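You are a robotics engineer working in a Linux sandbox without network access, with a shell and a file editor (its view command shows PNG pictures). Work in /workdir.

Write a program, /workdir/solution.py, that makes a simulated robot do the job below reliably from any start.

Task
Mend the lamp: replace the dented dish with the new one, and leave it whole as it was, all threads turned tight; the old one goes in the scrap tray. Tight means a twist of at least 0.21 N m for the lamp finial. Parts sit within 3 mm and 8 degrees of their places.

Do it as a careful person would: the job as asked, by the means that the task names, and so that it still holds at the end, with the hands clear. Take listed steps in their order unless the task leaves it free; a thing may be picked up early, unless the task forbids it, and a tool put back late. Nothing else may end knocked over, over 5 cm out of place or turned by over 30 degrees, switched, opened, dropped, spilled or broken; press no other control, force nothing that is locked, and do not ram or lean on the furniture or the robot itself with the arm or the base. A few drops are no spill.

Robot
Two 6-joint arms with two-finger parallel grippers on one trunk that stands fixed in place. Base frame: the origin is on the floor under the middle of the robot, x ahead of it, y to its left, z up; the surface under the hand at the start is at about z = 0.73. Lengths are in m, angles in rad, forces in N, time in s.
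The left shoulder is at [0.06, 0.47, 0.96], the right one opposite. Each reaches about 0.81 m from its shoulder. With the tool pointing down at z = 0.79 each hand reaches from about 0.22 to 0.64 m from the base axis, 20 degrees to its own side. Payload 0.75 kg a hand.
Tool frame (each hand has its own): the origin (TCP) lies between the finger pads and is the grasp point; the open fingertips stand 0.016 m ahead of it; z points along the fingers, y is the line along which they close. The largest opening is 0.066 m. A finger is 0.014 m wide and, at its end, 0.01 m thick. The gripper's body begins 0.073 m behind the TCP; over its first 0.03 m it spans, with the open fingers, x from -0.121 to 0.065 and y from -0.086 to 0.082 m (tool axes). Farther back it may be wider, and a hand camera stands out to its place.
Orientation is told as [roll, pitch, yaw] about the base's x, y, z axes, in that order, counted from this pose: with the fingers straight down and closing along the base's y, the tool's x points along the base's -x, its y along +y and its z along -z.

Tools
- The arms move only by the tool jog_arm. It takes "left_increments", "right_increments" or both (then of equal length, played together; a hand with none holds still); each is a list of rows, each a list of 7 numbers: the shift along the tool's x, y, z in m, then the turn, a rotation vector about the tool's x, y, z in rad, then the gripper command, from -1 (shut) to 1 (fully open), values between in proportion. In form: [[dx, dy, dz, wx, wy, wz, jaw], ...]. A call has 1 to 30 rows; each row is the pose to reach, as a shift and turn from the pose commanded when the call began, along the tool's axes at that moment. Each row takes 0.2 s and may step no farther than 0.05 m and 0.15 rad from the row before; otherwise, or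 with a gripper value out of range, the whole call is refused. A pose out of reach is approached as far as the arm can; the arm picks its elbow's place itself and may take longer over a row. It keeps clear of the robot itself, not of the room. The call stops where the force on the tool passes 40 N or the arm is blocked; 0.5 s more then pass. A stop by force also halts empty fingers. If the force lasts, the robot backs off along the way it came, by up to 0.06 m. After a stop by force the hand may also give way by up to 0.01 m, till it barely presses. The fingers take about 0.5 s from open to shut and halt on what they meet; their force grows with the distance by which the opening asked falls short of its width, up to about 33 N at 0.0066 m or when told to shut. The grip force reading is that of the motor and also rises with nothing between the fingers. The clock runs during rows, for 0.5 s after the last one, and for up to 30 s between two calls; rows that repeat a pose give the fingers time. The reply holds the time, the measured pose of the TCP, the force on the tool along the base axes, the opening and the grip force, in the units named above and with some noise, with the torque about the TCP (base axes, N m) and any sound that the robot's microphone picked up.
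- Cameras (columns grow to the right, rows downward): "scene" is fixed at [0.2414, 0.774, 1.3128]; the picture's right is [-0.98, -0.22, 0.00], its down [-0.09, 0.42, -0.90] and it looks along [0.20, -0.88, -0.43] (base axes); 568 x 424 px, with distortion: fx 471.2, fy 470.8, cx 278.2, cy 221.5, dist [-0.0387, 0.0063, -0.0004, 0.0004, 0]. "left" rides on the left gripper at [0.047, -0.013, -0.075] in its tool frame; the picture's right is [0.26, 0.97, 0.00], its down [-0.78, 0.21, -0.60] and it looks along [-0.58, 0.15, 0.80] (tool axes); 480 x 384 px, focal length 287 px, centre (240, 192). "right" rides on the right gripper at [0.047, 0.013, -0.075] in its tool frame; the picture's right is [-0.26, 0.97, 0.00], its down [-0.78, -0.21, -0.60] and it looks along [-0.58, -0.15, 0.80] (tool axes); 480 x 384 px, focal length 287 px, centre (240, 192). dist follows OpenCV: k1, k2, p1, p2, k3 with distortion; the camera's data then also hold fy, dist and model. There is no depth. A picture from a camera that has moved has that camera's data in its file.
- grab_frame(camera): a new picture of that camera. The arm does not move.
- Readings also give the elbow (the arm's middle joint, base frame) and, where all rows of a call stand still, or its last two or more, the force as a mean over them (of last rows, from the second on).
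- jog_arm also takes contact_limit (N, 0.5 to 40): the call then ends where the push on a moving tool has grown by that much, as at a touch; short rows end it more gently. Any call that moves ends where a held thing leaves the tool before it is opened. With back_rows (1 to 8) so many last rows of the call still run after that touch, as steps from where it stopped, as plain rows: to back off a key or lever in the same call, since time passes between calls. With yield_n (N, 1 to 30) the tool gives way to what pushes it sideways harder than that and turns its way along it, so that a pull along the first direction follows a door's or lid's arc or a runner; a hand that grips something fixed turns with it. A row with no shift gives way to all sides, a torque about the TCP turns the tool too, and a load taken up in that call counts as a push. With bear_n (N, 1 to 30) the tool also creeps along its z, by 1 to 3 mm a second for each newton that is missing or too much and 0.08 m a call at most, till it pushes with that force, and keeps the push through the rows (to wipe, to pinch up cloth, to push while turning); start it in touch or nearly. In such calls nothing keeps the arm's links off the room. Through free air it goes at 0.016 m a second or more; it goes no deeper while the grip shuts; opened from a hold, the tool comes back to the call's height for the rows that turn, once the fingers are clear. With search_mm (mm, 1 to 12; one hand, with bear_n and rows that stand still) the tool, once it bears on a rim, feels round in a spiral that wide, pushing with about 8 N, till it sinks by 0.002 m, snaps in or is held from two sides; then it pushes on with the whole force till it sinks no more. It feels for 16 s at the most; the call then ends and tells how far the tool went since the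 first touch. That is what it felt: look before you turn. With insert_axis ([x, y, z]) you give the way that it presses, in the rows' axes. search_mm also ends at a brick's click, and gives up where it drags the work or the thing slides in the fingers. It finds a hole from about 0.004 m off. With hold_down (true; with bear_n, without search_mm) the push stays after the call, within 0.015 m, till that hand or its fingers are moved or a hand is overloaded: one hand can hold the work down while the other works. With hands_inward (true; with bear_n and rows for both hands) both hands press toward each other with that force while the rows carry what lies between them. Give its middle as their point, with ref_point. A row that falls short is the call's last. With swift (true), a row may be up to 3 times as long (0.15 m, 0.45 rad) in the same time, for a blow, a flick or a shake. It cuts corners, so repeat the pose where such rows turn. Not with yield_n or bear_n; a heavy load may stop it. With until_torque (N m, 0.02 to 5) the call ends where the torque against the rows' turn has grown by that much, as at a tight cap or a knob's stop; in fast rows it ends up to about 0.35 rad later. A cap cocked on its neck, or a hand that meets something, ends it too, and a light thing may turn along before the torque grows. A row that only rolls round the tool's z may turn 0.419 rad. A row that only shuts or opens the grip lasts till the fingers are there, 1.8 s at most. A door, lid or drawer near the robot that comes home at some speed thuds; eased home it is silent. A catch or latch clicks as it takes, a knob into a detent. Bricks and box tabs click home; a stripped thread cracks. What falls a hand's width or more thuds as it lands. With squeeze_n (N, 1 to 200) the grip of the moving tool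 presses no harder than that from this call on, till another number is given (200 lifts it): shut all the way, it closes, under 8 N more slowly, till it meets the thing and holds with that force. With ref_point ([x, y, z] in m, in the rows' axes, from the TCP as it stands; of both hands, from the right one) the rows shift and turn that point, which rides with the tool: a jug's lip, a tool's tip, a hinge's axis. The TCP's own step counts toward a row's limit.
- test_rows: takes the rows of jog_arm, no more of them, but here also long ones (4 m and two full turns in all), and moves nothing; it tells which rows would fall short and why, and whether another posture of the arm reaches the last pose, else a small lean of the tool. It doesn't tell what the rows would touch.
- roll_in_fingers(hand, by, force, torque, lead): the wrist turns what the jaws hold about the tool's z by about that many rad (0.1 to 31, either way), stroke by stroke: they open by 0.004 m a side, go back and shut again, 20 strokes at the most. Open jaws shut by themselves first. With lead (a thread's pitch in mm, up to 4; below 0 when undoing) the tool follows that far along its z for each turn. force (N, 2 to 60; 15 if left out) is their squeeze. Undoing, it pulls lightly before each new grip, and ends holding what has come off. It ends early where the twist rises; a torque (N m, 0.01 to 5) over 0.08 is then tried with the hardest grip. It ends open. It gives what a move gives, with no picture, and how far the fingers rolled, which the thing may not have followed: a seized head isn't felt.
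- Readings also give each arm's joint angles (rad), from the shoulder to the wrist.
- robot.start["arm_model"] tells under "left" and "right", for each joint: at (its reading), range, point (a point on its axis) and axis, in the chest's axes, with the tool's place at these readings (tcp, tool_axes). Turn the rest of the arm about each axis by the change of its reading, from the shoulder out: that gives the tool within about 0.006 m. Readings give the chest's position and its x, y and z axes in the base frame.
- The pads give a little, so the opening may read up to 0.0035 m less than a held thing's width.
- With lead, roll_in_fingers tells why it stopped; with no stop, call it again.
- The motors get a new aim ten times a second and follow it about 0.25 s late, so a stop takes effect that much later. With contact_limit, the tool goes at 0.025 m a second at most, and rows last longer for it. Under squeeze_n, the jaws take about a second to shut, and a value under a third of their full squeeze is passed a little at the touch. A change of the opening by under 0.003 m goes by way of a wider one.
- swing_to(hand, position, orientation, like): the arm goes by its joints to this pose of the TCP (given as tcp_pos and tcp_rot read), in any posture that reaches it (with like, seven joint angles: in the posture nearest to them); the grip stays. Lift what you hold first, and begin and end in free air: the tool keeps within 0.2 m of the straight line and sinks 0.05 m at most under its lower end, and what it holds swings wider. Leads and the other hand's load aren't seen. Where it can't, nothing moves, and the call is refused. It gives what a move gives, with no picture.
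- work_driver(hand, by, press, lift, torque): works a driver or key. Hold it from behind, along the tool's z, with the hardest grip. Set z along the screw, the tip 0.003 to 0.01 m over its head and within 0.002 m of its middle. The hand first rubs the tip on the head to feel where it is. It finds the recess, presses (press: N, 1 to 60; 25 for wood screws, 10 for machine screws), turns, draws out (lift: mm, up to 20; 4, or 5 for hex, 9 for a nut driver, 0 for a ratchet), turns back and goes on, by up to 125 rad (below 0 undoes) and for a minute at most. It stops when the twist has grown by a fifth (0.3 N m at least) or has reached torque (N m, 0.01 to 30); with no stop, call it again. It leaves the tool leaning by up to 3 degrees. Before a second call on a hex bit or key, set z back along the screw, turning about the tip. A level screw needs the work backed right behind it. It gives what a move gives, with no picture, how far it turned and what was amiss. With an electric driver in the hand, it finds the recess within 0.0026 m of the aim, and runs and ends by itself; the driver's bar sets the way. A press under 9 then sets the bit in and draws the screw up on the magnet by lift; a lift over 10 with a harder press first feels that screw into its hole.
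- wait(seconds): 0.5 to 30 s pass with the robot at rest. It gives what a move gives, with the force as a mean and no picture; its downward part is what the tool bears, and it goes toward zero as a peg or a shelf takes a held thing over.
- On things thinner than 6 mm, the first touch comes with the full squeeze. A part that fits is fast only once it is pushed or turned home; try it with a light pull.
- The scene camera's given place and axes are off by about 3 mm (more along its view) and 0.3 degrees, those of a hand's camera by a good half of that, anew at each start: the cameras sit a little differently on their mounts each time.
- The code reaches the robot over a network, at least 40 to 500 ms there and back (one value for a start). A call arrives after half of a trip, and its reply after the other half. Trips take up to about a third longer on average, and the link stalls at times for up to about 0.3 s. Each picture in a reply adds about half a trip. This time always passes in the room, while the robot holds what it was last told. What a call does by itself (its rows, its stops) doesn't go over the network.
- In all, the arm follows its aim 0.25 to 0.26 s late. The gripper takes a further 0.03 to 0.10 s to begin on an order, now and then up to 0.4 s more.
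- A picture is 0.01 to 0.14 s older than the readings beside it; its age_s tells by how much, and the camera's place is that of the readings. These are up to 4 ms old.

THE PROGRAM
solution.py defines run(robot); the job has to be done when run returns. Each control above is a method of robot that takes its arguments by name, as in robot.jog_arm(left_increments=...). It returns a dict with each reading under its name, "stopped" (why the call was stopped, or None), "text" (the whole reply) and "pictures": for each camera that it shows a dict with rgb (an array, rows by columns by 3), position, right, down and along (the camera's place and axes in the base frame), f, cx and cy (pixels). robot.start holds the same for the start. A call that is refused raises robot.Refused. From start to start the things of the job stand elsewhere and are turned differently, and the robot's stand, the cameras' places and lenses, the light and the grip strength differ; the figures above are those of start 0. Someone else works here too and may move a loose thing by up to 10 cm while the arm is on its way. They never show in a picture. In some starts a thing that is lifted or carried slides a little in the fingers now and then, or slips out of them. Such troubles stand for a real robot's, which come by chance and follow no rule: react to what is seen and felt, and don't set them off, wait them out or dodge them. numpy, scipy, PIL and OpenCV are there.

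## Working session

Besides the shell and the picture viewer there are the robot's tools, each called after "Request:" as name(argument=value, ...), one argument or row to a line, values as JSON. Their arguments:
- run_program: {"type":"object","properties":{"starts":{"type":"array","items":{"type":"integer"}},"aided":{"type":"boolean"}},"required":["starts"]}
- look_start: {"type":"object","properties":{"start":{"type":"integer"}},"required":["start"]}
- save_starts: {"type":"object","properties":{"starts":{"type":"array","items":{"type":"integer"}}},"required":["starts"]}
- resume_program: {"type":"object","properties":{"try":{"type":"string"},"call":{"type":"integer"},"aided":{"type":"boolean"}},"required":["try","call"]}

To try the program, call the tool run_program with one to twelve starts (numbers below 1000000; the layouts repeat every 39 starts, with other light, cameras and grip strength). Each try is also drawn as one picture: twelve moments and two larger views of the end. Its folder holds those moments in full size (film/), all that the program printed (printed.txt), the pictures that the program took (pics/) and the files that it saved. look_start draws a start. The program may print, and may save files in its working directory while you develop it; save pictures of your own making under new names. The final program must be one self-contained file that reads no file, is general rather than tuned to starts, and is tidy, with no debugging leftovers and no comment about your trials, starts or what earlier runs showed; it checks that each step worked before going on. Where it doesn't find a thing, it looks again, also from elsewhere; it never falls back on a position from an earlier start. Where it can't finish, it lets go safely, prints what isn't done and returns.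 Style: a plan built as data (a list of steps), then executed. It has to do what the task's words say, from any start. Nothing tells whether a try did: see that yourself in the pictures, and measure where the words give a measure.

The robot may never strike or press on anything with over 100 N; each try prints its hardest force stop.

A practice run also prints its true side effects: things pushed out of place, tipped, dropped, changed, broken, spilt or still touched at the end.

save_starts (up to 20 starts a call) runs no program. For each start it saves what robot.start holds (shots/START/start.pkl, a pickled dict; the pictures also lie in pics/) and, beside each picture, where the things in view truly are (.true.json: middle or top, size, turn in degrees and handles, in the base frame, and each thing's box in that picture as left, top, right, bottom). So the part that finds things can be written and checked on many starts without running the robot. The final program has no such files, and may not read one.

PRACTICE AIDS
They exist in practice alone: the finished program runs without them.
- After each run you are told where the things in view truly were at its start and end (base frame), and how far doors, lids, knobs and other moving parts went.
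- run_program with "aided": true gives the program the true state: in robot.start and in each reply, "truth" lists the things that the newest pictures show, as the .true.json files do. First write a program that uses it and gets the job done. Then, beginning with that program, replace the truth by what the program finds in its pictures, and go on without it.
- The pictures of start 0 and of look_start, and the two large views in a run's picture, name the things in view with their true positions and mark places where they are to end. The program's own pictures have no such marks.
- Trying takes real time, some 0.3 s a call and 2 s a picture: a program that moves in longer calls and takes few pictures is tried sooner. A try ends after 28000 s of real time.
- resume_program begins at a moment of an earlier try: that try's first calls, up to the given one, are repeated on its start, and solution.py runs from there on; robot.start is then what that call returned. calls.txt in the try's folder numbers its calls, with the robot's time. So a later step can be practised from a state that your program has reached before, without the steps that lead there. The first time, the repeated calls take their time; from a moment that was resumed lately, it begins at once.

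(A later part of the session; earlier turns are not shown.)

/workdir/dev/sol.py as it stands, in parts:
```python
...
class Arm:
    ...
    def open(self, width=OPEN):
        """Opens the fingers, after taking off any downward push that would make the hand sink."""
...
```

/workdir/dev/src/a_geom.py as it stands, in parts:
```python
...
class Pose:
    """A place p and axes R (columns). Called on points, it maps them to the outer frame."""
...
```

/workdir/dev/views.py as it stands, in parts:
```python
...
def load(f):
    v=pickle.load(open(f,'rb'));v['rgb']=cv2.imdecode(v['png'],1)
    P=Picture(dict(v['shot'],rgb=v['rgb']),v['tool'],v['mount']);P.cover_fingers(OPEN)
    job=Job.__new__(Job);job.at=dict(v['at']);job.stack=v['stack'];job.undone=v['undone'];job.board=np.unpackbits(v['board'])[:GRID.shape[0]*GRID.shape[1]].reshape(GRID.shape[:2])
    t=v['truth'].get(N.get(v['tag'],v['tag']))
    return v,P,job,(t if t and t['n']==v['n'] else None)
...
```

```bash
cd /workdir; cat dev/src/d_arm.py; cat dev/src/a_geom.py; cat dev/driver.py; cat dev/yaws.py
```

```text
# ---------------------------------------------------------------- moving an arm
# Joints: heading, rise of the upper arm, bend of the elbow, forearm roll, wrist pitch, hand roll.

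LOWEST = np.array([-2.2, 0.19, 0.1, -2.2, 0.28, -2.95])
HIGHEST = np.array([2.2, 2.6, 2.6, 2.2, 2.12, 2.95])
FINGERS_DOWN = np.diag([-1.0, 1.0, -1.0])
TOUCH = 9             # a force, N, that the joints' friction does not account for
LAST_RESORT = 200     # a pose that costs this much leaves only a few millimetres round the hand


def euler(axes, angles):
    return Rotation.from_euler(axes, angles).as_matrix()


def camera_pose(shot):
    return Pose(shot['position'], rot(rotvec(np.transpose([shot['right'], shot['down'], shot['along']]))))


class Arm:
    """One arm. Its poses are those of the true hand, as far as its camera has shown them."""

    def __init__(self, robot, side):
        self.robot, self.side = robot, side
        model = robot.start['arm_model'][side]
        shoulder, elbow, wrist = np.array(model['point'])[[1, 3, 5]]
        self.shoulder = shoulder + robot.start['chest position']
        self.upper, self.fore, self.hand = norm(elbow - shoulder), norm(wrist - elbow), norm(model['tcp'] - wrist)
        self.true_turn = np.eye(3)      # from the hand's axes as read to its true axes
        self.turns = {}                 # the same, as last seen at each thing
        self.ways = np.zeros(6)         # at which end of its play each joint stands
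        self.jaw = 1.0
        self.load = self.load_pose = None
        self.note(robot.start)
        self.given_mount = self.mount = self.as_read.inv @ camera_pose(robot.start['pictures'][side])

    def note(self, reply):
        self.reply = reply
        self.as_read = Pose(self.read('tcp_pos'), euler('xyz', self.read('tcp_rot')) @ FINGERS_DOWN)

    def read(self, name):
        return np.array(self.reply[f'{self.side}_{name}'])

    @property
    def tool(self):
        return Pose(self.as_read.p, self.true_turn @ self.as_read.R)

    @property
    def lean(self):
        return np.arccos(min(-self.tool.z[2], 1))

    @property
    def q(self):
        return self.solve(self.tool)[0]

    def recall(self, thing):
        """The hand's error changes with the posture, so a return to a thing goes by what was seen there."""
        self.true_turn = self.turns.get(thing, self.true_turn)

    def heading_to(self, point):
        return bearing(point - self.shoulder)

    def solve(self, pose):
        """The joints for a pose, and how far the arm could still stretch there."""
        R = self.true_turn.T @ pose.R
        wrist = pose.p - self.hand * R[:, 2] - self.shoulder
        a, b, c = self.upper, self.fore, norm(wrist)
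        bend = np.arccos(np.clip((c * c - a * a - b * b) / (2 * a * b), -1, 1))
        rise = np.arctan2(wrist[2], norm(wrist[:2])) + np.arctan2(b * np.sin(bend), a + b * np.cos(bend))
        M = euler('ZY', [bearing(wrist), np.pi / 2 - rise + bend]).T @ R
        hand = bearing(M[:, 2]), np.arccos(np.clip(M[2, 2], -1, 1)), bearing(M[2] * [-1, 1, 0])
        return np.array([bearing(wrist), rise, bend, *hand]), a + b - c

    def reaches(self, pose, spare=0.005):
        q, stretch = self.solve(pose)
        return stretch >= spare and (q > LOWEST).all() and (q < HIGHEST).all()

    def links(self, q):
        """Elbow, wrist, TCP and hand axes (as read) for rows of joints."""
        heading, rise, bend = np.atleast_2d(q).T[:3]
        upper = euler('ZY', np.c_[heading, np.pi / 2 - rise])
        fore = euler('ZY', np.c_[heading, np.pi / 2 - rise + bend])
        R = fore @ euler('ZYZ', np.atleast_2d(q)[:, 3:])
        elbow = self.shoulder + self.upper * upper[..., 2]
        wrist = elbow + self.fore * fore[..., 2]
        return elbow, wrist, wrist + self.hand * R[..., 2], R

    def within_reach(self, pose):
        """The pose, with the fingers tipped outward as far as it takes to reach it."""
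        sideways = rot(self.heading_to(pose.p) * UP)[:, 1]
        for tip in np.arange(0, 1.0, 0.03):
            tipped = pose.turned(rot(-tip * sideways), pose.p)
            if self.solve(tipped)[1] >= 0.008:
                break
        return tipped

    def boxes(self, width=None):
        """Boxes in the tool frame (lowest and highest corner) that hold the hand, from the fingertips back."""
        half = (width or self.read('width')) / 2
        return np.array([[[-0.009, -half - 0.012, 0.0], [0.009, half + 0.012, 0.016]],
                         [[-0.018, -half - 0.02, -0.03], [0.018, half + 0.02, 0.0]],
                         [[-0.03, -half - 0.03, -0.073], [0.03, half + 0.03, -0.03]],
                         [[-0.121, -0.088, -0.14], [0.067, 0.088, -0.073]],
                         [[-0.05, -0.05, -0.24], [0.05, 0.05, -0.14]]])

    def body(self):
        """Points on this arm, for the other one to keep away from."""
        (elbow,), (wrist,), _, _ = self.links(self.q)
        corners = [np.where([k & 1, k & 2, k & 4], high, low) for low, high in self.boxes() for k in range(8)]
        return np.vstack([np.linspace(self.shoulder, elbow, 7), np.linspace(elbow, wrist, 7), self.tool(corners)])

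    def gaps(self, q, obstacles, width=None):
        """For rows of joints, the least distance to the obstacles (rows of point and radius).
        Fingers that are set round a part, with this width, need less room than on the way."""
        elbow, wrist, tcp, R = self.links(q)
        R = self.true_turn @ R
        points, radius = obstacles[:, :3], obstacles[:, 3]
        local = (points - tcp[:, None]) @ R
        gaps = [norm(np.maximum(np.maximum(low - local, local - high), 0)) for low, high in self.boxes(width)]
        gaps[:2] = [np.minimum(gap + 0.01, 6 * gap) if width else gap - 0.004 for gap in gaps[:2]]
        axis, offset = unit(wrist - elbow)[:, None], points - elbow[:, None]
        gaps.append(norm(offset - axis * np.clip((offset * axis).sum(2), 0, self.fore)[..., None]) - 0.04)
        if self.load:
            local = self.load_pose.inv(local)
            girth = max(norm(shape.cloud[:, :2]).max() for shape in SHAPES[self.load])
            half = PARTS[self.load].height / 2
            gaps.append(np.hypot(np.maximum(norm(local[..., :2]) - girth, 0),
                                 np.maximum(np.abs(local[..., 2] - half) - half, 0)))
        body = np.array([[x, y, -0.073] for x in (-0.121, 0.067) for y in (-0.088, 0.088)])
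        lowest = (tcp[:, 2:] + R[:, 2] @ body.T).min(1)
        return np.minimum((np.min(gaps, 0) - radius).min(1), lowest - BOARD)

    def jog(self, rows, **options):
        rows = [[*map(float, row), self.jaw] for row in rows]
        self.note(self.robot.jog_arm(**{self.side + '_increments': rows}, **options))
        stopped = self.reply['stopped']
        if stopped and 'left the tool' in stopped and self.jaw == -1:
            raise Trouble(f'the {self.load or "part"} slipped out of the fingers')
        return stopped

    def aim_for(self, q):
        """A joint trails its aim by its play. The shoulder's play and sag grow with the arm's lever."""
        lever = self.upper * np.cos(q[1]) + self.fore * np.cos(q[1] - q[2])
        play, sag = np.array([[2, 1.5 + 22 * lever, 5.5, 4, 4, 3], [0, 40 * lever, 0, 0, 0, 0]]) / 1000
        return q + self.ways * play + sag

    def follow(self, path, pace=1.0, relax=False, **options):
        """Goes through rows of joints, aiming beyond each by the joints' play. Returns why it stopped.
        With relax, the aim comes back to the middle of the play at the end, so that nothing creeps on."""
        fine = [self.q]
        for q in path:
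            _, _, tcp, R = self.links(np.linspace(fine[-1], q, 9))
            shift = norm(np.diff(tcp, axis=0)).max() / 0.03
            turn = norm(rotvec(R[1:] @ R[:-1].transpose(0, 2, 1))).max() / 0.095
            fine += list(np.linspace(fine[-1], q, int(8 * max(shift, turn) / pace) + 2)[1:])
        for first in range(1, len(fine), 26):
            last = self.q
            aims = [self.aim_for(last)]
            for q in fine[first:first + 26]:
                self.ways = np.where(np.abs(q - last) > 0.0008, np.sign(q - last), self.ways)
                aims.append(self.aim_for(q))
                last = q
            if relax and last is fine[-1]:
                self.ways = np.zeros(6)
                aims += [aims[-1]] * 2 + [self.aim_for(last)] * 2
            _, _, tcp, R = self.links(aims)
            stopped = self.jog(np.c_[(tcp[1:] - tcp[0]) @ R[0], rotvec(R[0].T @ R[1:])], **options)
            if stopped and not options:
                raise Trouble(f'the {self.side} arm was stopped: {stopped}')
            if stopped:
                return stopped
        return None

    def move(self, goal, pace=0.6, relax=True):
        """Moves the TCP on a straight line."""
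        start = self.tool
        count = int(norm(goal.p - start.p) / (0.025 * pace)) + 1
        path = [self.solve(self.within_reach(start.toward(goal, (k + 1) / count)))[0] for k in range(count)]
        if np.abs(np.diff([self.q, *path], axis=0)).max() > 2:
            raise Trouble(f'the {self.side} wrist cannot turn that way')
        self.follow(path, pace, relax)

    def settle(self, goal, within=(0.001, 0.001, 0.0015)):
        """Moves there, and again until the hand has arrived within these limits along its axes.
        If it meets something below, it stays just above that."""
        for attempt in range(8):
            if self.read('wrist_force')[2] > TOUCH:
                goal += max(self.tool.p[2] + 0.002 - goal.p[2], 0) * UP
            miss = goal.inv @ self.tool
            if norm(miss.p / within) < 1 + 0.1 * attempt and norm(rotvec(miss.R)) < 0.015:
                break
            self.move(goal)

    def travel(self, goal, obstacles):
        """Goes to a pose by the shortest way that keeps clear of the obstacles."""
        ends, ample = (self.q, self.solve(goal)[0]), 0.033 if self.load else 0.05
        if not self.reaches(goal, 0.002):
            raise Trouble(f'the {self.side} hand cannot reach {goal.p.round(3)}')

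        def raised(pose, height, pull):
            inward = -rot(self.heading_to(pose.p) * UP)[:, 0]
            via = self.within_reach(pose + max(height - pose.p[2], 0) * UP + pull * inward)
            return np.clip(self.solve(via)[0], LOWEST, HIGHEST)

        def cost(route):
            legs = list(zip(route, route[1:]))
            path = np.vstack([np.linspace(a, b, int(np.abs(b - a)[:5].max() / 0.03 + abs(b - a)[5] / 0.15) + 2)
                              for a, b in legs])
            gaps = self.gaps(path, obstacles)
            _, _, tcp, _ = self.links(path)
            steps = norm(np.diff(tcp, axis=0)) + 0.03 * np.abs(np.diff(path[:, 5]))
            blocked = gaps.min() < min(0.012, gaps[0] - 0.003, gaps[-1] - 0.003)
            return 100 * blocked + steps @ (1 + (np.maximum(ample - gaps[1:], 0) / 0.01) ** 2), gaps.min()

        least, gap = cost(ends)
        route = ends
        if gap < 0.8 * ample:
            for height in (0.0, max(self.tool.p[2], goal.p[2]) + 0.01, 0.9, 0.97, 1.04, 1.1):
                for pull in (0.0, 0.08, 0.18):
                    one, two = raised(self.tool, height, pull), raised(goal, height, pull)
                    for vias in ([one], [two], [one, two]):
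                        price = cost([ends[0], *vias, ends[1]])[0]
                        if price < least:
                            least, route = price, [ends[0], *vias, ends[1]]
        if least >= 100:
            raise Trouble(f'the {self.side} hand has no free way to {goal.p.round(3)}')
        self.follow(route[1:], relax=True)

    def strain(self, poses, obstacles, spare=0.005, width=None):
        """For each pose, how cramped and contorted the arm is there; infinite where it will not do."""
        solved = [self.solve(pose) for pose in poses]
        q, stretch = (np.array(column) for column in zip(*solved))
        possible = (stretch > spare) & (q > LOWEST).all(1) & (q < HIGHEST).all(1)
        gaps = np.zeros(len(q))
        if possible.any():
            gaps[possible] = self.gaps(q[possible], obstacles, width)
        twist, pitch, roll = np.abs(q[:, 3:].T)
        costs = 60 * np.maximum(0.045 - gaps, 0) + 15 * np.maximum(0.03 - stretch, 0)
        costs += 0.3 * twist + 2 * np.maximum(0.55 - pitch, 0) + 0.1 * roll + 2 * (roll > 2.7)
        return np.where(gaps > 0.002, costs + (gaps < 0.012) * LAST_RESORT * (16 - gaps / MM), np.inf)

    def roll(self, by, step=0.38, **options):
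        """Turns the hand about its own z. Returns why it stopped."""
        count = int(abs(by) / step) + 1
        self.ways[5] = np.sign(by)
        return self.jog([[0, 0, 0, 0, 0, by * (k + 1) / count] for k in range(count)], **options)

    def nudge(self, by, axis, **options):
        """A small turn about the z of a pose in the tool frame. It makes no allowance for play,
        which would drag a held thing."""
        step = axis @ upright([0, 0, 0], by) @ axis.inv
        self.jog([np.r_[step.p, rotvec(step.R)]], **options)

    def tug(self, shift):
        """Shifts the aim by a few millimetres. The joints are soft, so this pulls gently on a held thing."""
        self.jog([np.r_[shift @ self.as_read.R, 0, 0, 0]])

    def open(self, width=OPEN):
        """Opens the fingers, after taking off any downward push that would make the hand sink."""
        push = self.read('wrist_force')[2] - 4
        if push > 0 and self.jaw == -1:
            self.tug(min(push, 15) * MM * UP)
            self.ways = np.zeros(6)
        self.jaw = 2 * width / OPEN - 1
        self.jog([np.zeros(6)])

    def shut(self, force):
        self.jaw = -1.0
        self.jog([np.zeros(6)], squeeze_n=force)

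    def holds(self, grip):
        return abs(self.read('width') - grip.width) < 0.004

    def pressing(self, force):
        """The options for a move in which the hand bears straight down with this force."""
        return dict(bear_n=force, insert_axis=(-self.as_read.R[2]).tolist())

    def press_down(self, force, depth, **options):
        """Lowers the hand by about this depth, or until it bears on something."""
        self.jog(np.zeros((int(depth / 0.004) + 1, 6)), **self.pressing(force), **options)

    def twist(self):
        """The torque with which the hand turns about its own z."""
        return -self.read('wrist_torque') @ self.tool.z

    def picture(self, covered=True):
        shot = self.robot.grab_frame(camera=self.side)['pictures'][self.side]
        self.as_read = camera_pose(shot) @ self.given_mount.inv
        picture = Picture(shot, self.tool, self.mount)
        if covered:
            self.cover_hand(picture)
        return picture

    def cover_hand(self, picture):
        picture.cover_fingers(self.read('width'))
        if self.load:
            picture.cover_thing(model_of(self.load), self.tool @ self.load_pose)

"""Mend the temple lamp: swap its dented dish for the new one and tighten the finial again.

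The hand cameras find each thing by fitting its outline to the picture. The same fit shows how
far the hand leans from what the motors read, so every grip is aimed relative to the thing itself.
Lengths are in m and angles in rad, except in the shape tables (mm, degrees).
"""
from collections import Counter, namedtuple
from copy import copy
from functools import lru_cache, partial
from itertools import islice, product

import cv2
import numpy as np
from scipy.spatial.transform import Rotation

MM = 0.001
UP = np.array([0.0, 0.0, 1.0])
TURN = 2 * np.pi


class Trouble(Exception):
    """A step did not work."""


# ---------------------------------------------------------------- geometry

def rot(vector):
    return Rotation.from_rotvec(vector).as_matrix()


def rotvec(matrix):
    return Rotation.from_matrix(matrix).as_rotvec()


def norm(v):
    return np.sqrt(np.einsum('...i,...i', v, v))


def unit(v):
    return v / np.maximum(norm(v), 1e-12)[..., None]


def bearing(v):
    return np.arctan2(v[..., 1], v[..., 0])


def wrap(angle, period=TURN):
    return (angle + period / 2) % period - period / 2


def turn_onto(a, b):
    """The shortest rotation that takes direction a to direction b."""
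    axis = np.cross(a, b)
    return rot(unit(axis) * np.arctan2(norm(axis), a @ b))


class Pose:
    """A place p and axes R (columns). Called on points, it maps them to the outer frame."""

    def __init__(self, p=(0, 0, 0), R=np.eye(3)):
        self.p, self.R = np.array(p, float), np.array(R, float)

    def __call__(self, points):
        return np.asarray(points) @ self.R.T + self.p

    def __matmul__(self, other):
        return Pose(self(other.p), self.R @ other.R)

    def __add__(self, shift):
        return Pose(self.p + shift, self.R)

    @property
    def inv(self):
        return Pose(-self.R.T @ self.p, self.R.T)

    @property
    def z(self):
        return self.R[:, 2]

    @property
    def yaw(self):
        return bearing((turn_onto(self.z, UP) @ self.R)[:, 0])

    def turned(self, R, about):
        return Pose(about + R @ (self.p - about), R @ self.R)

    def toward(self, other, share):
        return Pose(self.p + share * (other.p - self.p), rot(share * rotvec(other.R @ self.R.T)) @ self.R)


def upright(p, yaw=0.0):
    return Pose(p, rot(yaw * UP))


import sys,os,traceback,pickle,json; sys.path.insert(0,'/workdir/dev')
import numpy as np
import harness as H, sol
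def run(robot):
    n=int(os.getcwd().split('start')[-1]);cfg=json.load(open('/workdir/dev/slips.json'));slips=dict(cfg.get(str(n),{}))
    H.install(sol); robot=H.Spy(robot); jobs=[];depth=[0];seen=set()
    H.say('start',n,slips,os.getcwd())
    init=sol.Job.__init__
    def keep(s,r): init(s,r); jobs.append(s);H.S['job']=s
    sol.Job.__init__=keep
    plan=[(p[0],p[1].__name__,*p[2:]) for p in sol.PLAN]
    def step(name):
        f=getattr(sol.Job,name)
        def g(s,*a):
            if depth[0]==0:
                k=next((i for i,p in enumerate(plan) if p[1:]==(name,*a)),None)
                if k is not None: H.say('=====',plan[k][0])
                H.finish(s); H.save_state(s)
                H.S['slip']=slips.pop(str(k),None)
            else: H.say('>>',name,*a)
            depth[0]+=1
            try: return f(s,*a)
            finally: depth[0]-=1
        setattr(sol.Job,name,g)
    for name in {p[1] for p in plan}|{'recover'}: step(name)
    sol.PLAN[:]=[(p[0],getattr(sol.Job,p[1]),*p[2:]) for p in plan]
    N={'new dish':'dish','collar':'lotus collar','finial':'lamp finial'}
    def traced(name):
        f=getattr(sol.Job,name)
        def g(s,*a,**k):
            more=''
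            if name in('retrieve','shift'):
                t=H.T.get(N.get(a[0],a[0]),{});P=s.at[a[0]]
                more='STATE believed %s tilt %.0f true %s tilt %s (call %s) r %.0f'%((sol.middle(a[0],P)*1000).round(),np.degrees(np.arccos(np.clip(P.z[2],-1,1))),t.get('centre'),t.get('tilt'),t.get('n'),1000*s.apart(a[0],'lamp'))
            H.say('>>',name,*[getattr(x,'side',x) for x in a if isinstance(x,(str,sol.Arm))],more);return f(s,*a,**k)
        setattr(sol.Job,name,g)
    for name in 'review_top find inspect shift retrieve strip make_room find_in_dish pick park set_down onto_rod onto_thread check_top'.split(): traced(name)
    sol.print=lambda *a:(H.say('PRINT',*a),print(H.S['n'],*a))
    try: sol.run(robot)
    except Exception: traceback.print_exc(file=sys.stdout)
    H.finish(jobs[0])
import sys,pickle,re,numpy as np
for run in sys.argv[1:]:
    LOG,_=pickle.load(open(run+'/log.pkl','rb'));ev={}
    for l in open(run+'/dev.txt'):
        if '=====' in l or 'PRINT' in l or '>> onto' in l: ev.setdefault(int(l.split()[0]),[]).append(' '.join(l.split()[3:])[:40])
    last=None;cur={}
    print(run)
    for n,k,kw,r in LOG:
        for t in r.get('truth',[]):
            if t['name'] in('lamp foot','dish','dented dish') and 'centre' in t: cur[t['name']]=t
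        if 'lamp foot' not in cur: continue
        f=cur['lamp foot'];d=[t for m,t in cur.items() if m!='lamp foot' and t['centre'][2]>.85 and np.hypot(*np.subtract(t['centre'],f['centre'])[:2])<.01]
        s=(f['yaw'],round((d[0]['yaw']-f['yaw']+36)%72-36) if d else None)
        if last is None or abs(s[0]-last[0])>=2 or (s[1] is None)!=(last[1] is None) or (d and abs(s[1]-last[1])>=2):
            print('  ',n,'foot',s[0],'dish rel',s[1],f['centre'][:2],{a:b for a,b in kw.items() if 'incr' not in a and a!='insert_axis'});last=s
        if n in ev: print('  ',n,'   ',ev[n][-1])
```

```bash
cd /workdir; ls runs | tail -30; python dev/yaws.py runs/038_start160 runs/038_start158 runs/038_start186 | cut -c1-150 | grep -v "^ *[0-9]* foot.*bear_n': 3}" | head -170
```

```text
036_start153
036_start157
036_start161
036_start164
036_start166
036_start175
037_start140
037_start157
037_start159
037_start160
037_start162
037_start165
037_start170
037_start172
037_start175
037_start176
037_start180
037_start182
038_start156
038_start158
038_start160
038_start168
038_start169
038_start171
038_start177
038_start179
038_start185
038_start186
038_start188
038_start193
runs/038_start160
   1 foot -77.0 dish rel 0 [0.334, -0.052] {}
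   10     unscrew the finial
   99 foot -71.0 dish rel 0 [0.333, -0.052] {}
   104     Could not unscrew the finial: the finial
   172 foot -71.0 dish rel 8 [0.333, -0.052] {}
   172     Could not unscrew the finial: the dented
   194 foot -71.0 dish rel 5 [0.333, -0.052] {}
   196 foot -71.0 dish rel None [0.333, -0.052] {}
   259     put on the new dish
   280     onto_rod right
   281 foot -71.0 dish rel 8 [0.333, -0.052] {}
   292     put on the short stem
   305     onto_rod right
   318     put on the collar
   326     onto_rod right
   339     screw on the finial
   346     onto_thread right
   417     tighten the finial
   433 foot -75.0 dish rel 8 [0.333, -0.052] {}
   453 foot -78.0 dish rel 8 [0.334, -0.054] {}
   464     take the hands away and look the lamp ov
   466     The lamp is mended.
runs/038_start158
   1 foot -101.0 dish rel 0 [0.306, 0.107] {}
   10     unscrew the finial
   90 foot -99.0 dish rel 0 [0.306, 0.107] {}
   102     take off the collar
   121     take off the short stem
   131     Could not take off the short stem: the s
   138     take off the short stem
   155     lay the dented dish in the tray
   171 foot -99.0 dish rel None [0.306, 0.107] {}
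   183     put on the new dish
   199     onto_rod right
   201 foot -99.0 dish rel 6 [0.306, 0.107] {}
   208 foot -99.0 dish rel 8 [0.307, 0.107] {'bear_n': 3, 'search_mm': 5}
   215     put on the short stem
   228     onto_rod left
   240     put on the collar
   244     Could not put on the collar: there is no
   268     put on the collar
   279     onto_rod left
   295     screw on the finial
   305     onto_thread left
   383     tighten the finial
   395 foot -103.0 dish rel 9 [0.312, 0.106] {'bear_n': 8}
   401 foot -105.0 dish rel 9 [0.31, 0.107] {}
   421     take the hands away and look the lamp ov
   423     The lamp is mended.
runs/038_start186
   1 foot -40.0 dish rel 0 [0.376, 0.037] {}
   10     unscrew the finial
   103 foot -35.0 dish rel 0 [0.375, 0.039] {}
   118     take off the collar
   133     take off the short stem
   157     lay the dented dish in the tray
   169 foot -35.0 dish rel 2 [0.375, 0.039] {}
   171 foot -35.0 dish rel None [0.375, 0.039] {}
   183     put on the new dish
   205     onto_rod right
   206 foot -35.0 dish rel 10 [0.375, 0.039] {}
   217     put on the short stem
   227     onto_rod left
   243     put on the collar
   256     onto_rod left
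   258     Could not put on the collar: the collar 
   268     put on the collar
   277     onto_rod left
   319     Could not put on the collar: the collar 
   331     put on the collar
   338     onto_rod left
   350     screw on the finial
   359     onto_thread left
   437     tighten the finial
   452 foot -47.0 dish rel 10 [0.382, 0.036] {'bear_n': 8}
   482     take the hands away and look the lamp ov
   484     The lamp is mended.
```

```bash
cd /workdir; cat dev/harness.py | head -120; cat dev/slips.json; sed -n 1,40p runs/038_start186/dev.txt | cut -c1-220
```

```text
"""dev only: logs replies, pictures and fits"""
import sys,os,pickle,time,traceback; sys.path.insert(0,'/workdir/dev')
import numpy as np,cv2
np.set_printoptions(precision=1,suppress=True,linewidth=200)
LOG=[];T={};S={'n':0,'t':0,'pic':0}
OUT=[]
def say(*a):
    if not OUT: OUT.append(open('dev.txt','a'))
    print('%3d %5.0f'%(S['n'],S['t']),*a,flush=True,file=OUT[0])
class Spy:
    def __init__(s,robot): s._r=robot;s.start=robot.start;s.Refused=robot.Refused;s.note(robot.start)
    def note(s,r):
        S['t']=r.get('time_s',S['t'])
        for t in r.get('truth',[]):
            if 'centre' in t:
                o=T.get(t['name'])
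                if o and t['name'] in('lamp foot','scrap tray') and np.linalg.norm(np.subtract(o['centre'],t['centre']))>.01: say('TRUTH MOVED',t['name'],o['centre'],t['centre'])
                T[t['name']]=dict(t,n=S['n'])
    def slip(s,kw):
        key=next(k for k in kw if k.endswith('_increments'));rows=kw[key]
        if S.get('slip') is None or not getattr(S['job'],key[:-11]).load or 'bear_n' in kw: return None
        p=np.zeros(3)
        for i,row in enumerate(rows):
            S['slip']-=np.linalg.norm(np.array(row[:3])-p);p=np.array(row[:3])
            if S['slip']<0:
                more=(rows[i:]+[rows[-1]]*3)[:3]
                kw[key]=rows[:min(i,27)]+[r[:6]+[1.0] for r in more];S['slip']=None
                return key
    def __getattr__(s,k):
        f=getattr(s._r,k)
        def g(**kw):
            cut=s.slip(kw) if k=='jog_arm' else None
            r=f(**kw);S['n']+=1;s.note(r)
            if cut:
                LOG.append((S['n'],k,kw,{a:b for a,b in r.items() if a!='pictures'}));say('INJECTED slip',r['text'][-60:].replace('\n',' ') if 'thud' in r['text'] else '')
                kw={cut:[[0,0,0,0,0,0,-1]]};r=f(**kw);S['n']+=1;r['stopped']='the held thing left the tool (injected)'
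            LOG.append((S['n'],k,kw,{a:b for a,b in r.items() if a!='pictures'}))
            if k=='grab_frame': S['pic']=S['n']
            if r.get('stopped'): say('STOP',r['stopped'][:110])
            ex=[l for l in r['text'].split('\n') if not l.startswith(('stops so far','left_','right_','chest','time_s','left joints','right joints','taken','stopped','truth','head pan'))]
            if ex and k!='grab_frame': say('TEXT',str(ex)[:200])
            return r
        return g
FITS=[]
def draw(P,model,pose,txt=''):
    im=P.rgb[:,:,::-1].copy();im[P.free==0]=im[P.free==0]//2+np.array([50,0,0],'u1')
    F=P.outline(model,pose,4.0)
    if len(F):
        _,uv,_=P.lines(F,pose)
        for u in uv[np.abs(uv).max(1)<1000]: cv2.circle(im,tuple(np.round(u*8).astype(int)),4,(0,255,0),-1,cv2.LINE_AA,3)
    cv2.putText(im,txt,(3,378),0,.5,(0,255,255),1);return im
def install(sol):
    os.makedirs('fits',exist_ok=True)
    orig=sol.Picture.search
    def label(model):
        return '+'.join(next((n for n,v in sol.SHAPES.items() if any(x is sh for x in v)),'fingers')[:6] for sh,_ in model if not isinstance(sh,sol.Bowl)).replace(' ','')
    def search(P,model,priors,spread,*a,**k):
        t=time.time();fit=orig(P,model,priors,spread,*a,**k);lab=label(model)
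        desc=[(next(((n,i) for n,v in sol.SHAPES.items() for i,x in enumerate(v) if x is sh),None),lv) for sh,lv in model]
        FITS.append(dict(pic=S['pic'],model=desc,tool=(P.tool.p,P.tool.R),camera=(P.camera.p,P.camera.R),priors=[(p.p,p.R) for p in priors],spread=spread,fit=(fit.pose.p,fit.pose.R,fit.score,fit.count),free=cv2.imencode('.png',P.free)[1],truth=dict(T)))
        if fit.score>.3: cv2.imwrite('fits/%03d_%03d_%s.jpg'%(S['pic'],len(FITS),lab),draw(P,model,fit.pose,'%d %s %.2f %d'%(S['pic'],lab,fit.score,fit.count)))
        if fit.score>.4 or len(priors)==1: say('  fit',lab,'%.2f'%fit.score,fit.count,'d',(fit.pose.p-priors[0].p)*1000,np.degrees(sol.rotvec(fit.pose.R@priors[0].R.T)),'%.1fs'%(time.time()-t))
        return fit
    sol.Picture.search=search
    acc=sol.Job.accept
    N={'lamp':('lamp foot',.1015),'tray':('scrap tray',.012),'new dish':('dish',.02),'dented dish':('dented dish',.02),'short stem':('short stem',.018),'collar':('lotus collar',.009),'finial':('lamp finial',.026)}
    def accept(job,arm,picture,name,fit):
        acc(job,arm,picture,name,fit);t=T.get(N[name][0])
        say(' seen',arm.side[0],name,(job.at[name].p*1000).round(1),'err',(job.at[name].p+[0,0,N[name][1]]-t['centre'])*1000 if t else None,'E',np.degrees(sol.rotvec(arm.true_turn)))
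    sol.Job.accept=accept
    sr=sol.Job.sight_rod
    def sight_rod(job,arm):
        sr(job,arm);t=T.get(N[arm.load][0]);c=T.get('lamp foot')
        say(' off_tip',arm.load,job.off_tip(arm)*1000,'true',(np.subtract(t['centre'],c['centre'])-[0,0,N[arm.load][1]+.1015])*1000 if t and c else None)
    sol.Job.sight_rod=sight_rod
def finish(job=None):
    pickle.dump((LOG,FITS),open('log.pkl','wb'))
    if job is not None: cv2.imwrite('bare.png',(job.board*(255-128*job.taken)).astype('u1')[::-1,::-1])

def save_state(job):
    os.makedirs('state',exist_ok=True)
    keep=[(a,a.robot,a.reply) for a in job.arms]
    for a in job.arms: a.robot=None;a.reply={k:v for k,v in a.reply.items() if k!='pictures'}
    pickle.dump(job,open('state/%03d.pkl'%S['n'],'wb'))
    for a,r,rep in keep: a.robot=r;a.reply=rep
def load_state(path,robot):
    job=pickle.load(open(path,'rb'))
    for a in job.arms: a.robot=robot
    return job

def dump_view(job,arm,tag):
    shot=arm.robot.grab_frame(camera=arm.side)['pictures'][arm.side]
    import sol
    arm.as_read=sol.camera_pose(shot)@arm.given_mount.inv
    os.makedirs('views',exist_ok=True)
    pickle.dump(dict(png=cv2.imencode('.png',shot['rgb'])[1],shot={k:shot[k] for k in('f','cx','cy')},tool=arm.tool,mount=arm.mount,side=arm.side,at=dict(job.at),stack=list(job.stack),undone=job.undone,board=np.packbits(job.board),truth=dict(T),n=S['n'],tag=tag),open('views/%03d.pkl'%S['n'],'wb'))
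{"160": {"1":0.2}, "156": {"1":0.12}, "158": {"3":0.16}, "168": {"5":0.15}, "169": {"4":0.22}, "171": {"2":0.2}, "177": {"8":0.08}, "179": {"6":0.22},
 "185": {"1":0.17}, "186": {"7":0.12}, "188": {"5":0.26}, "193": {"4":0.3}}
  0     0 start 186 {'7': 0.12} /workdir/runs/038_start186
  0     0 ===== find the lamp, the new dish and the tray
  5     8   fit finger 0.74 227 d [-0.5  1.1 -1.8] [-0.1  0.  -0.1] 2.2s
  5     8   fit foot+foot+longs+dented+short+collar+finial 0.53 79 d [ 8.5 -1.6  4.7] [-0.6 -0.6  0.7] 6.7s
  5     8  seen l lamp [347.9  34.4 747.4] err [-28.1  -2.6   1.9] E [0.8 0.1 0. ]
  5     8   fit tray 0.61 114 d [-2.2  8.6  0.1] [0.8 0.3 4. ] 2.5s
  5     8   fit tray 0.56 45 d [-25.9 -12.6   2.1] [-1.2  2.6  4.1] 2.5s
  6     8   fit finger 0.76 226 d [ 2.1 -2.  -3.1] [0.1 0.  0.1] 4.1s
  6     8   fit foot+foot+longs+dented+short+collar+finial 0.63 36 d [13.   2.2  2.7] [ 0.2 -1.5  2.8] 8.8s
  6     8   fit tray 0.43 115 d [-50.4 -12.2 -11.9] [ 2.7  4.9 82.8] 3.0s
  6     8   fit tray 0.62 42 d [-20.9  20.3  10.3] [ 2.6 -0.5 86.9] 2.1s
  6     8   fit tray 0.52 53 d [-19.1  23.5   5.6] [ 3.3 -0.3 86.9] 2.5s
  6     8   fit dented 0.63 122 d [-1.5 -1.2 10.7] [-1.5  0.6 55.8] 2.8s
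  6     8  seen r new dish [ 372.2 -320.3  751.2] err [-12.8 -27.3   6.2] E [1.3 1.6 0. ]
  8    28   fit finger 0.81 227 d [-0.1 -0.   0.1] [-0.1  0.  -0.1] 2.3s
  8    28   fit tray 0.74 81 d [-8.5  3.2  0. ] [0.  1.3 3.4] 1.8s
  8    28   fit tray 0.62 72 d [29.6 11.5 17.5] [ 0.4 -3.8  3.1] 2.3s
  8    28  seen l tray [436.  233.3 746.9] err [-33.  -12.7   1.9] E [ 0.8 -1.2  0. ]
  8    28   fit dented 0.47 24 d [-7.1  2.7 -1.9] [ 0.3  0.8 14.5] 3.4s
  8    28   fit dented 0.53 17 d [ 4.7 -1.2  3.7] [-0.2 -0.5 10.7] 1.9s
 10    38   fit finger 0.83 226 d [-0.1  0.   0. ] [0.1 0.  0.1] 2.2s
 10    38   fit tray 0.57 32 d [-17.   16.    6.3] [ 1.5  1.5 -3.6] 1.2s
 10    38   fit tray 0.46 29 d [-16.7  -3.5  -4.3] [ 0.4  1.7 58.9] 1.6s
 10    38   fit dented 0.70 115 d [-5.1  4.5  3.4] [-0.   0.7 56.2] 2.3s
 10    38   fit dented 0.41 32 d [-2.4  9.6  5.3] [ 0.9 -0.1 13. ] 1.2s
 10    38  seen r new dish [ 374.2 -302.9  747.8] err [-10.8  -9.9   2.8] E [1.7 1.  0. ]
 10    38 ===== unscrew the finial
 13    55   fit foot+foot+longs+dented+short+collar+finial 0.49 448 d [ 2.9 -4.1 -0.7] [-2.6  4.2  2.2] 3.4s
 13    55  seen l lamp [372.3  44.3 747.5] err [-3.7  7.3  2. ] E [ 3.6 -4.1  0. ]
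 15    60   fit foot+foot+longs+dented+short+collar+finial 0.63 440 d [ 0.4 -0.7  1.1] [0.4 0.3 7.4] 0.8s
 15    60  seen l lamp [374.5  41.5 748.6] err [-1.5  4.5  3.1] E [ 3.2 -4.4  0.1]
 17    65   fit foot+foot+longs+dented+short+collar+finial 0.65 680 d [-1.7 -2.2  0.1] [-0.3  0.1  1.8] 1.3s
 17    65  seen l lamp [372.9  40.6 748.7] err [-3.1  3.6  3.2] E [ 3.5 -4.5  0. ]
 21    73   fit foot+foot+longs+dented+short+collar+finial 0.65 626 d [-1.3 -0.6  0.1] [ 0.   0.3 -0.2] 1.2s
 21    73  seen l lamp [372.8  39.8 748.8] err [-3.2  2.8  3.3] E [ 3.5 -4.8  0.1]
 29    86   fit foot+foot+longs+dented+short+collar+finial 0.65 645 d [-0.2 -0.1  0.1] [0.  0.  0.2] 0.8s
 29    86  seen l lamp [372.8  39.6 748.9] err [-3.2  2.6  3.4] E [ 3.5 -4.8  0.1]
 38   105   fit foot+foot+longs+dented+short+collar+finial 0.63 654 d [ 0.1  0.2 -0.1] [-0. -0.  0.] 0.6s
 38   105  seen l lamp [372.8  39.8 748.8] err [-3.2  2.8  3.3] E [ 3.5 -4.8  0.1]
 48   127   fit foot+foot+longs+dented+short+collar+finial 0.64 648 d [-0.2 -0.2 -0.2] [ 0.  0. -0.] 0.9s
```

```bash
cd /workdir; cat > dev/yawerr.py <<'EOF'
import sys,pickle,numpy as np
sys.path.insert(0,'/workdir/dev');import sol
for run in sys.argv[1:]:
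    LOG,FITS=pickle.load(open(run+'/log.pkl','rb'));print(run)
    side={n:kw.get('camera') for n,k,kw,r in LOG if k=='grab_frame'}
    best={}
    for F in FITS:
        names={d[0][0] for d in F['model'] if d[0]}
        if not any(d[0] and 'dish' in d[0][0] and d[0][1]==1 for d in F['model']) and not any('dish' in n for n in names): continue
        if F['fit'][2]<.42 or F['fit'][3]<80: continue
        key=(F['pic'],'foot' in names)
        if key not in best or F['fit'][2]>best[key]['fit'][2]: best[key]=F
    for (pic,lamp),F in best.items():
        P=sol.Pose(*F['fit'][:2]);T=F['truth']
        c=[t for m,t in T.items() if m in('dish','dented dish')]
        t=min(c,key=lambda t:np.hypot(*(np.array(t['centre'][:2])-P.p[:2])))
        print('  ',pic,side.get(pic),'lamp' if lamp else 'dish',t['name'],'%.2f'%F['fit'][2],F['fit'][3],'yaw %.1f true %.1f err %.1f'%(np.degrees(P.yaw),t['yaw'],(np.degrees(P.yaw)-t['yaw']+36)%72-36),'z %.3f'%t['centre'][2],'stale' if t['n']!=pic else '')
EOF
python dev/yawerr.py runs/038_start186 runs/038_start158 | cut -c1-150
```

```text
runs/038_start186
   6 right dish dish 0.63 122 yaw 55.8 true 7.0 err -23.2 z 0.765 
   10 right dish dish 0.70 115 yaw 56.2 true 7.0 err -22.8 z 0.765 
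   13 left lamp dented dish 0.49 448 yaw -141.1 true -40.0 err -29.1 z 0.867 
   15 left lamp dented dish 0.63 440 yaw -54.2 true -40.0 err -14.2 z 0.867 
   17 left lamp dented dish 0.65 680 yaw -52.3 true -40.0 err -12.3 z 0.867 
   21 left lamp dented dish 0.65 626 yaw -52.6 true -40.0 err -12.6 z 0.867 
   29 left lamp dented dish 0.65 645 yaw -52.4 true -40.0 err -12.4 z 0.867 
   38 left lamp dented dish 0.63 654 yaw -52.4 true -40.0 err -12.4 z 0.867 
   48 left lamp dented dish 0.64 648 yaw -52.4 true -40.0 err -12.4 z 0.867 
   57 left lamp dented dish 0.64 643 yaw -52.3 true -40.0 err -12.3 z 0.867 
   64 left lamp dented dish 0.65 613 yaw -52.5 true -40.0 err -12.5 z 0.867 
   72 left lamp dented dish 0.64 625 yaw -52.3 true -40.0 err -12.3 z 0.867 
   85 left lamp dented dish 0.64 632 yaw -52.3 true -40.0 err -12.3 z 0.867 
   97 left lamp dented dish 0.65 672 yaw -52.2 true -40.0 err -12.2 z 0.867 
   120 left lamp dented dish 0.68 338 yaw -48.3 true -35.0 err -13.3 z 0.867 
   122 left lamp dented dish 0.67 560 yaw -47.3 true -35.0 err -12.3 z 0.867 
   135 left lamp dented dish 0.67 391 yaw -48.2 true -35.0 err -13.2 z 0.867 
   137 left lamp dented dish 0.60 569 yaw -46.8 true -35.0 err -11.8 z 0.867 
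   163 left lamp dented dish 0.67 316 yaw -48.2 true -35.0 err -13.2 z 0.867 
   166 left lamp dented dish 0.55 551 yaw -46.4 true -35.0 err -11.4 z 0.867 
   170 left dish dented dish 0.64 426 yaw -46.4 true -33.0 err -13.4 z 0.988 
   172 left dish dented dish 0.63 425 yaw -23.9 true -14.0 err -9.9 z 0.847 
   180 left dish dented dish 0.66 436 yaw -24.0 true -15.0 err -9.0 z 0.769 
   183 left dish dented dish 0.70 264 yaw -25.3 true -15.0 err -10.3 z 0.769 
   192 right dish dish 0.61 306 yaw 62.5 true 9.0 err -18.5 z 0.765 
   194 right dish dish 0.78 423 yaw 61.3 true 9.0 err -19.7 z 0.765 
   197 right dish dish 0.77 508 yaw 61.5 true 9.0 err -19.5 z 0.765 
   205 right dish dish 0.77 408 yaw 61.4 true 9.0 err -19.6 z 0.802 
   207 right dish dish 0.67 408 yaw 96.9 true 47.0 err -22.1 z 1.001 
   217 right lamp dish 0.71 341 yaw 96.8 true 46.0 err -21.2 z 0.867 
   229 left lamp dish 0.75 228 yaw 105.1 true 46.0 err -12.9 z 0.867 
   243 left lamp dish 0.67 379 yaw 105.6 true 46.0 err -12.4 z 0.867 
   265 left lamp dish 0.58 377 yaw 105.1 true 46.0 err -12.9 z 0.867 
   279 left lamp dish 0.62 290 yaw 104.2 true 46.0 err -13.8 z 0.867 
   293 left lamp dish 0.65 289 yaw 104.0 true 46.0 err -14.0 z 0.867 
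   307 left lamp dish 0.64 287 yaw 103.9 true 46.0 err -14.1 z 0.867 
   331 left lamp dish 0.62 296 yaw 105.5 true 46.0 err -12.5 z 0.867 
   340 left lamp dish 0.65 310 yaw 105.0 true 46.0 err -13.0 z 0.867 
   350 left lamp dish 0.68 458 yaw 105.1 true 46.0 err -12.9 z 0.867 
   361 left lamp dish 0.85 277 yaw 105.3 true 46.0 err -12.7 z 0.867 
   367 left lamp dish 0.65 309 yaw 105.8 true 46.0 err -12.2 z 0.867 
   369 left lamp dish 0.69 299 yaw 98.0 true 38.0 err -12.0 z 0.868 
   372 left lamp dish 0.65 644 yaw 97.8 true 38.0 err -12.2 z 0.867 
   383 left lamp dish 0.61 659 yaw 97.8 true 38.0 err -12.2 z 0.867 
   393 left lamp dish 0.61 646 yaw 97.8 true 38.0 err -12.2 z 0.867 
   404 left lamp dish 0.59 679 yaw 98.0 true 38.0 err -12.0 z 0.867 
   419 left lamp dish 0.60 660 yaw 97.9 true 38.0 err -12.1 z 0.867 
   427 left lamp dish 0.60 658 yaw 97.8 true 38.0 err -12.2 z 0.867 
   440 left lamp dish 0.64 434 yaw 94.1 true 36.0 err -13.9 z 0.867 
   442 left lamp dish 0.61 643 yaw 95.6 true 36.0 err -12.4 z 0.867 
   446 left lamp dish 0.62 694 yaw 95.6 true 36.0 err -12.4 z 0.867 
   458 left lamp dish 0.61 707 yaw 94.5 true 35.0 err -12.5 z 0.867 
   473 left lamp dish 0.62 694 yaw 93.5 true 34.0 err -12.5 z 0.867 
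   484 left lamp dish 0.64 467 yaw 92.4 true 34.0 err -13.6 z 0.867 
runs/038_start158
   5 left lamp dented dish 0.61 328 yaw 28.9 true -101.0 err -14.1 z 0.867 
   6 right lamp dented dish 0.64 112 yaw 21.3 true -101.0 err -21.7 z 0.867 
   6 right dish dish 0.67 143 yaw 14.1 true 179.0 err -20.9 z 0.765 
   10 right dish dish 0.71 105 yaw 13.5 true 179.0 err -21.5 z 0.765 
   13 left lamp dented dish 0.64 443 yaw -115.7 true -101.0 err -14.7 z 0.867 
   15 left lamp dented dish 0.67 662 yaw -116.0 true -101.0 err -15.0 z 0.867 
   22 left lamp dented dish 0.69 667 yaw -116.0 true -101.0 err -15.0 z 0.867 
   29 left lamp dented dish 0.67 656 yaw -115.9 true -101.0 err -14.9 z 0.867 
   38 left lamp dented dish 0.67 667 yaw -115.9 true -101.0 err -14.9 z 0.867 
   45 left lamp dented dish 0.68 677 yaw -115.8 true -101.0 err -14.8 z 0.867 
   54 left lamp dented dish 0.68 652 yaw -115.7 true -101.0 err -14.7 z 0.867 
   63 left lamp dented dish 0.67 654 yaw -115.7 true -101.0 err -14.7 z 0.867 
   73 left lamp dented dish 0.68 643 yaw -115.7 true -101.0 err -14.7 z 0.867 
   80 left lamp dented dish 0.68 646 yaw -115.6 true -101.0 err -14.6 z 0.867 
   85 left lamp dented dish 0.69 666 yaw -115.4 true -101.0 err -14.4 z 0.867 
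   104 left lamp dented dish 0.63 370 yaw -114.3 true -99.0 err -15.3 z 0.867 
   106 left lamp dented dish 0.70 543 yaw -114.4 true -99.0 err -15.4 z 0.867 
   123 left lamp dented dish 0.69 401 yaw -114.3 true -99.0 err -15.3 z 0.867 
   125 left lamp dented dish 0.62 551 yaw -114.7 true -99.0 err -15.7 z 0.867 
   138 left lamp dented dish 0.69 387 yaw -114.3 true -99.0 err -15.3 z 0.867 
   140 left lamp dented dish 0.68 386 yaw -114.3 true -99.0 err -15.3 z 0.867 
   142 left lamp dented dish 0.61 584 yaw -114.8 true -99.0 err -15.8 z 0.867 
   164 left lamp dented dish 0.68 324 yaw -114.3 true -99.0 err -15.3 z 0.867 
   167 left lamp dented dish 0.59 536 yaw -114.7 true -99.0 err -15.7 z 0.867 
   170 left dish dented dish 0.60 433 yaw -114.7 true -100.0 err -14.7 z 0.982 
   172 left dish dented dish 0.60 432 yaw -96.0 true -80.0 err -16.0 z 0.851 
   180 left dish dented dish 0.67 437 yaw -95.8 true -80.0 err -15.8 z 0.769 
   183 left dish dented dish 0.70 267 yaw -95.4 true -80.0 err -15.4 z 0.769 
   191 right dish dish 0.77 393 yaw 11.0 true 179.0 err -24.0 z 0.765 
   193 right dish dish 0.78 435 yaw 11.0 true 179.0 err -24.0 z 0.765 
   196 right dish dish 0.69 487 yaw 10.7 true 179.0 err -24.3 z 0.765 
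   199 right dish dish 0.74 409 yaw 10.5 true 179.0 err -24.5 z 0.803 
   202 right dish dish 0.65 411 yaw 172.8 true -21.0 err -22.2 z 0.996 
   215 right lamp dish 0.65 347 yaw -113.7 true -19.0 err -22.7 z 0.867 
   230 left lamp dish 0.79 226 yaw -105.3 true -19.0 err -14.3 z 0.867 
   240 left lamp dish 0.71 392 yaw -105.2 true -19.0 err -14.2 z 0.867 
   251 left lamp dish 0.62 321 yaw -105.4 true -19.0 err -14.4 z 0.867 
   282 left lamp dish 0.74 252 yaw -105.4 true -19.0 err -14.4 z 0.867 
   295 left lamp dish 0.78 374 yaw -105.2 true -18.0 err -15.2 z 0.867 
   308 left lamp dish 0.80 275 yaw -105.2 true -18.0 err -15.2 z 0.867 
   313 left lamp dish 0.70 308 yaw -105.2 true -18.0 err -15.2 z 0.867 
   319 left lamp dish 0.70 293 yaw -105.4 true -18.0 err -15.4 z 0.867 
   321 left lamp dish 0.73 317 yaw -105.4 true -18.0 err -15.4 z 0.867 
   325 left lamp dish 0.67 633 yaw -105.4 true -18.0 err -15.4 z 0.867 
   335 left lamp dish 0.68 636 yaw -105.5 true -19.0 err -14.5 z 0.867 
   349 left lamp dish 0.66 648 yaw -105.9 true -19.0 err -14.9 z 0.867 
   360 left lamp dish 0.64 663 yaw -106.2 true -19.0 err -15.2 z 0.867 
   368 left lamp dish 0.65 658 yaw -107.7 true -21.0 err -14.7 z 0.867 
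   376 left lamp dish 0.64 653 yaw -108.0 true -21.0 err -15.0 z 0.867 
   386 left lamp dish 0.67 444 yaw -107.9 true -21.0 err -14.9 z 0.867 
   388 left lamp dish 0.65 663 yaw -108.3 true -21.0 err -15.3 z 0.867 
   391 left lamp dish 0.64 674 yaw -108.2 true -21.0 err -15.2 z 0.867 
   404 left lamp dish 0.64 689 yaw -111.1 true -24.0 err -15.1 z 0.867 
   416 left lamp dish 0.60 744 yaw -111.5 true -24.0 err -15.5 z 0.867 
   423 left lamp dish 0.66 460 yaw -110.7 true -24.0 err -14.7 z 0.867 
```

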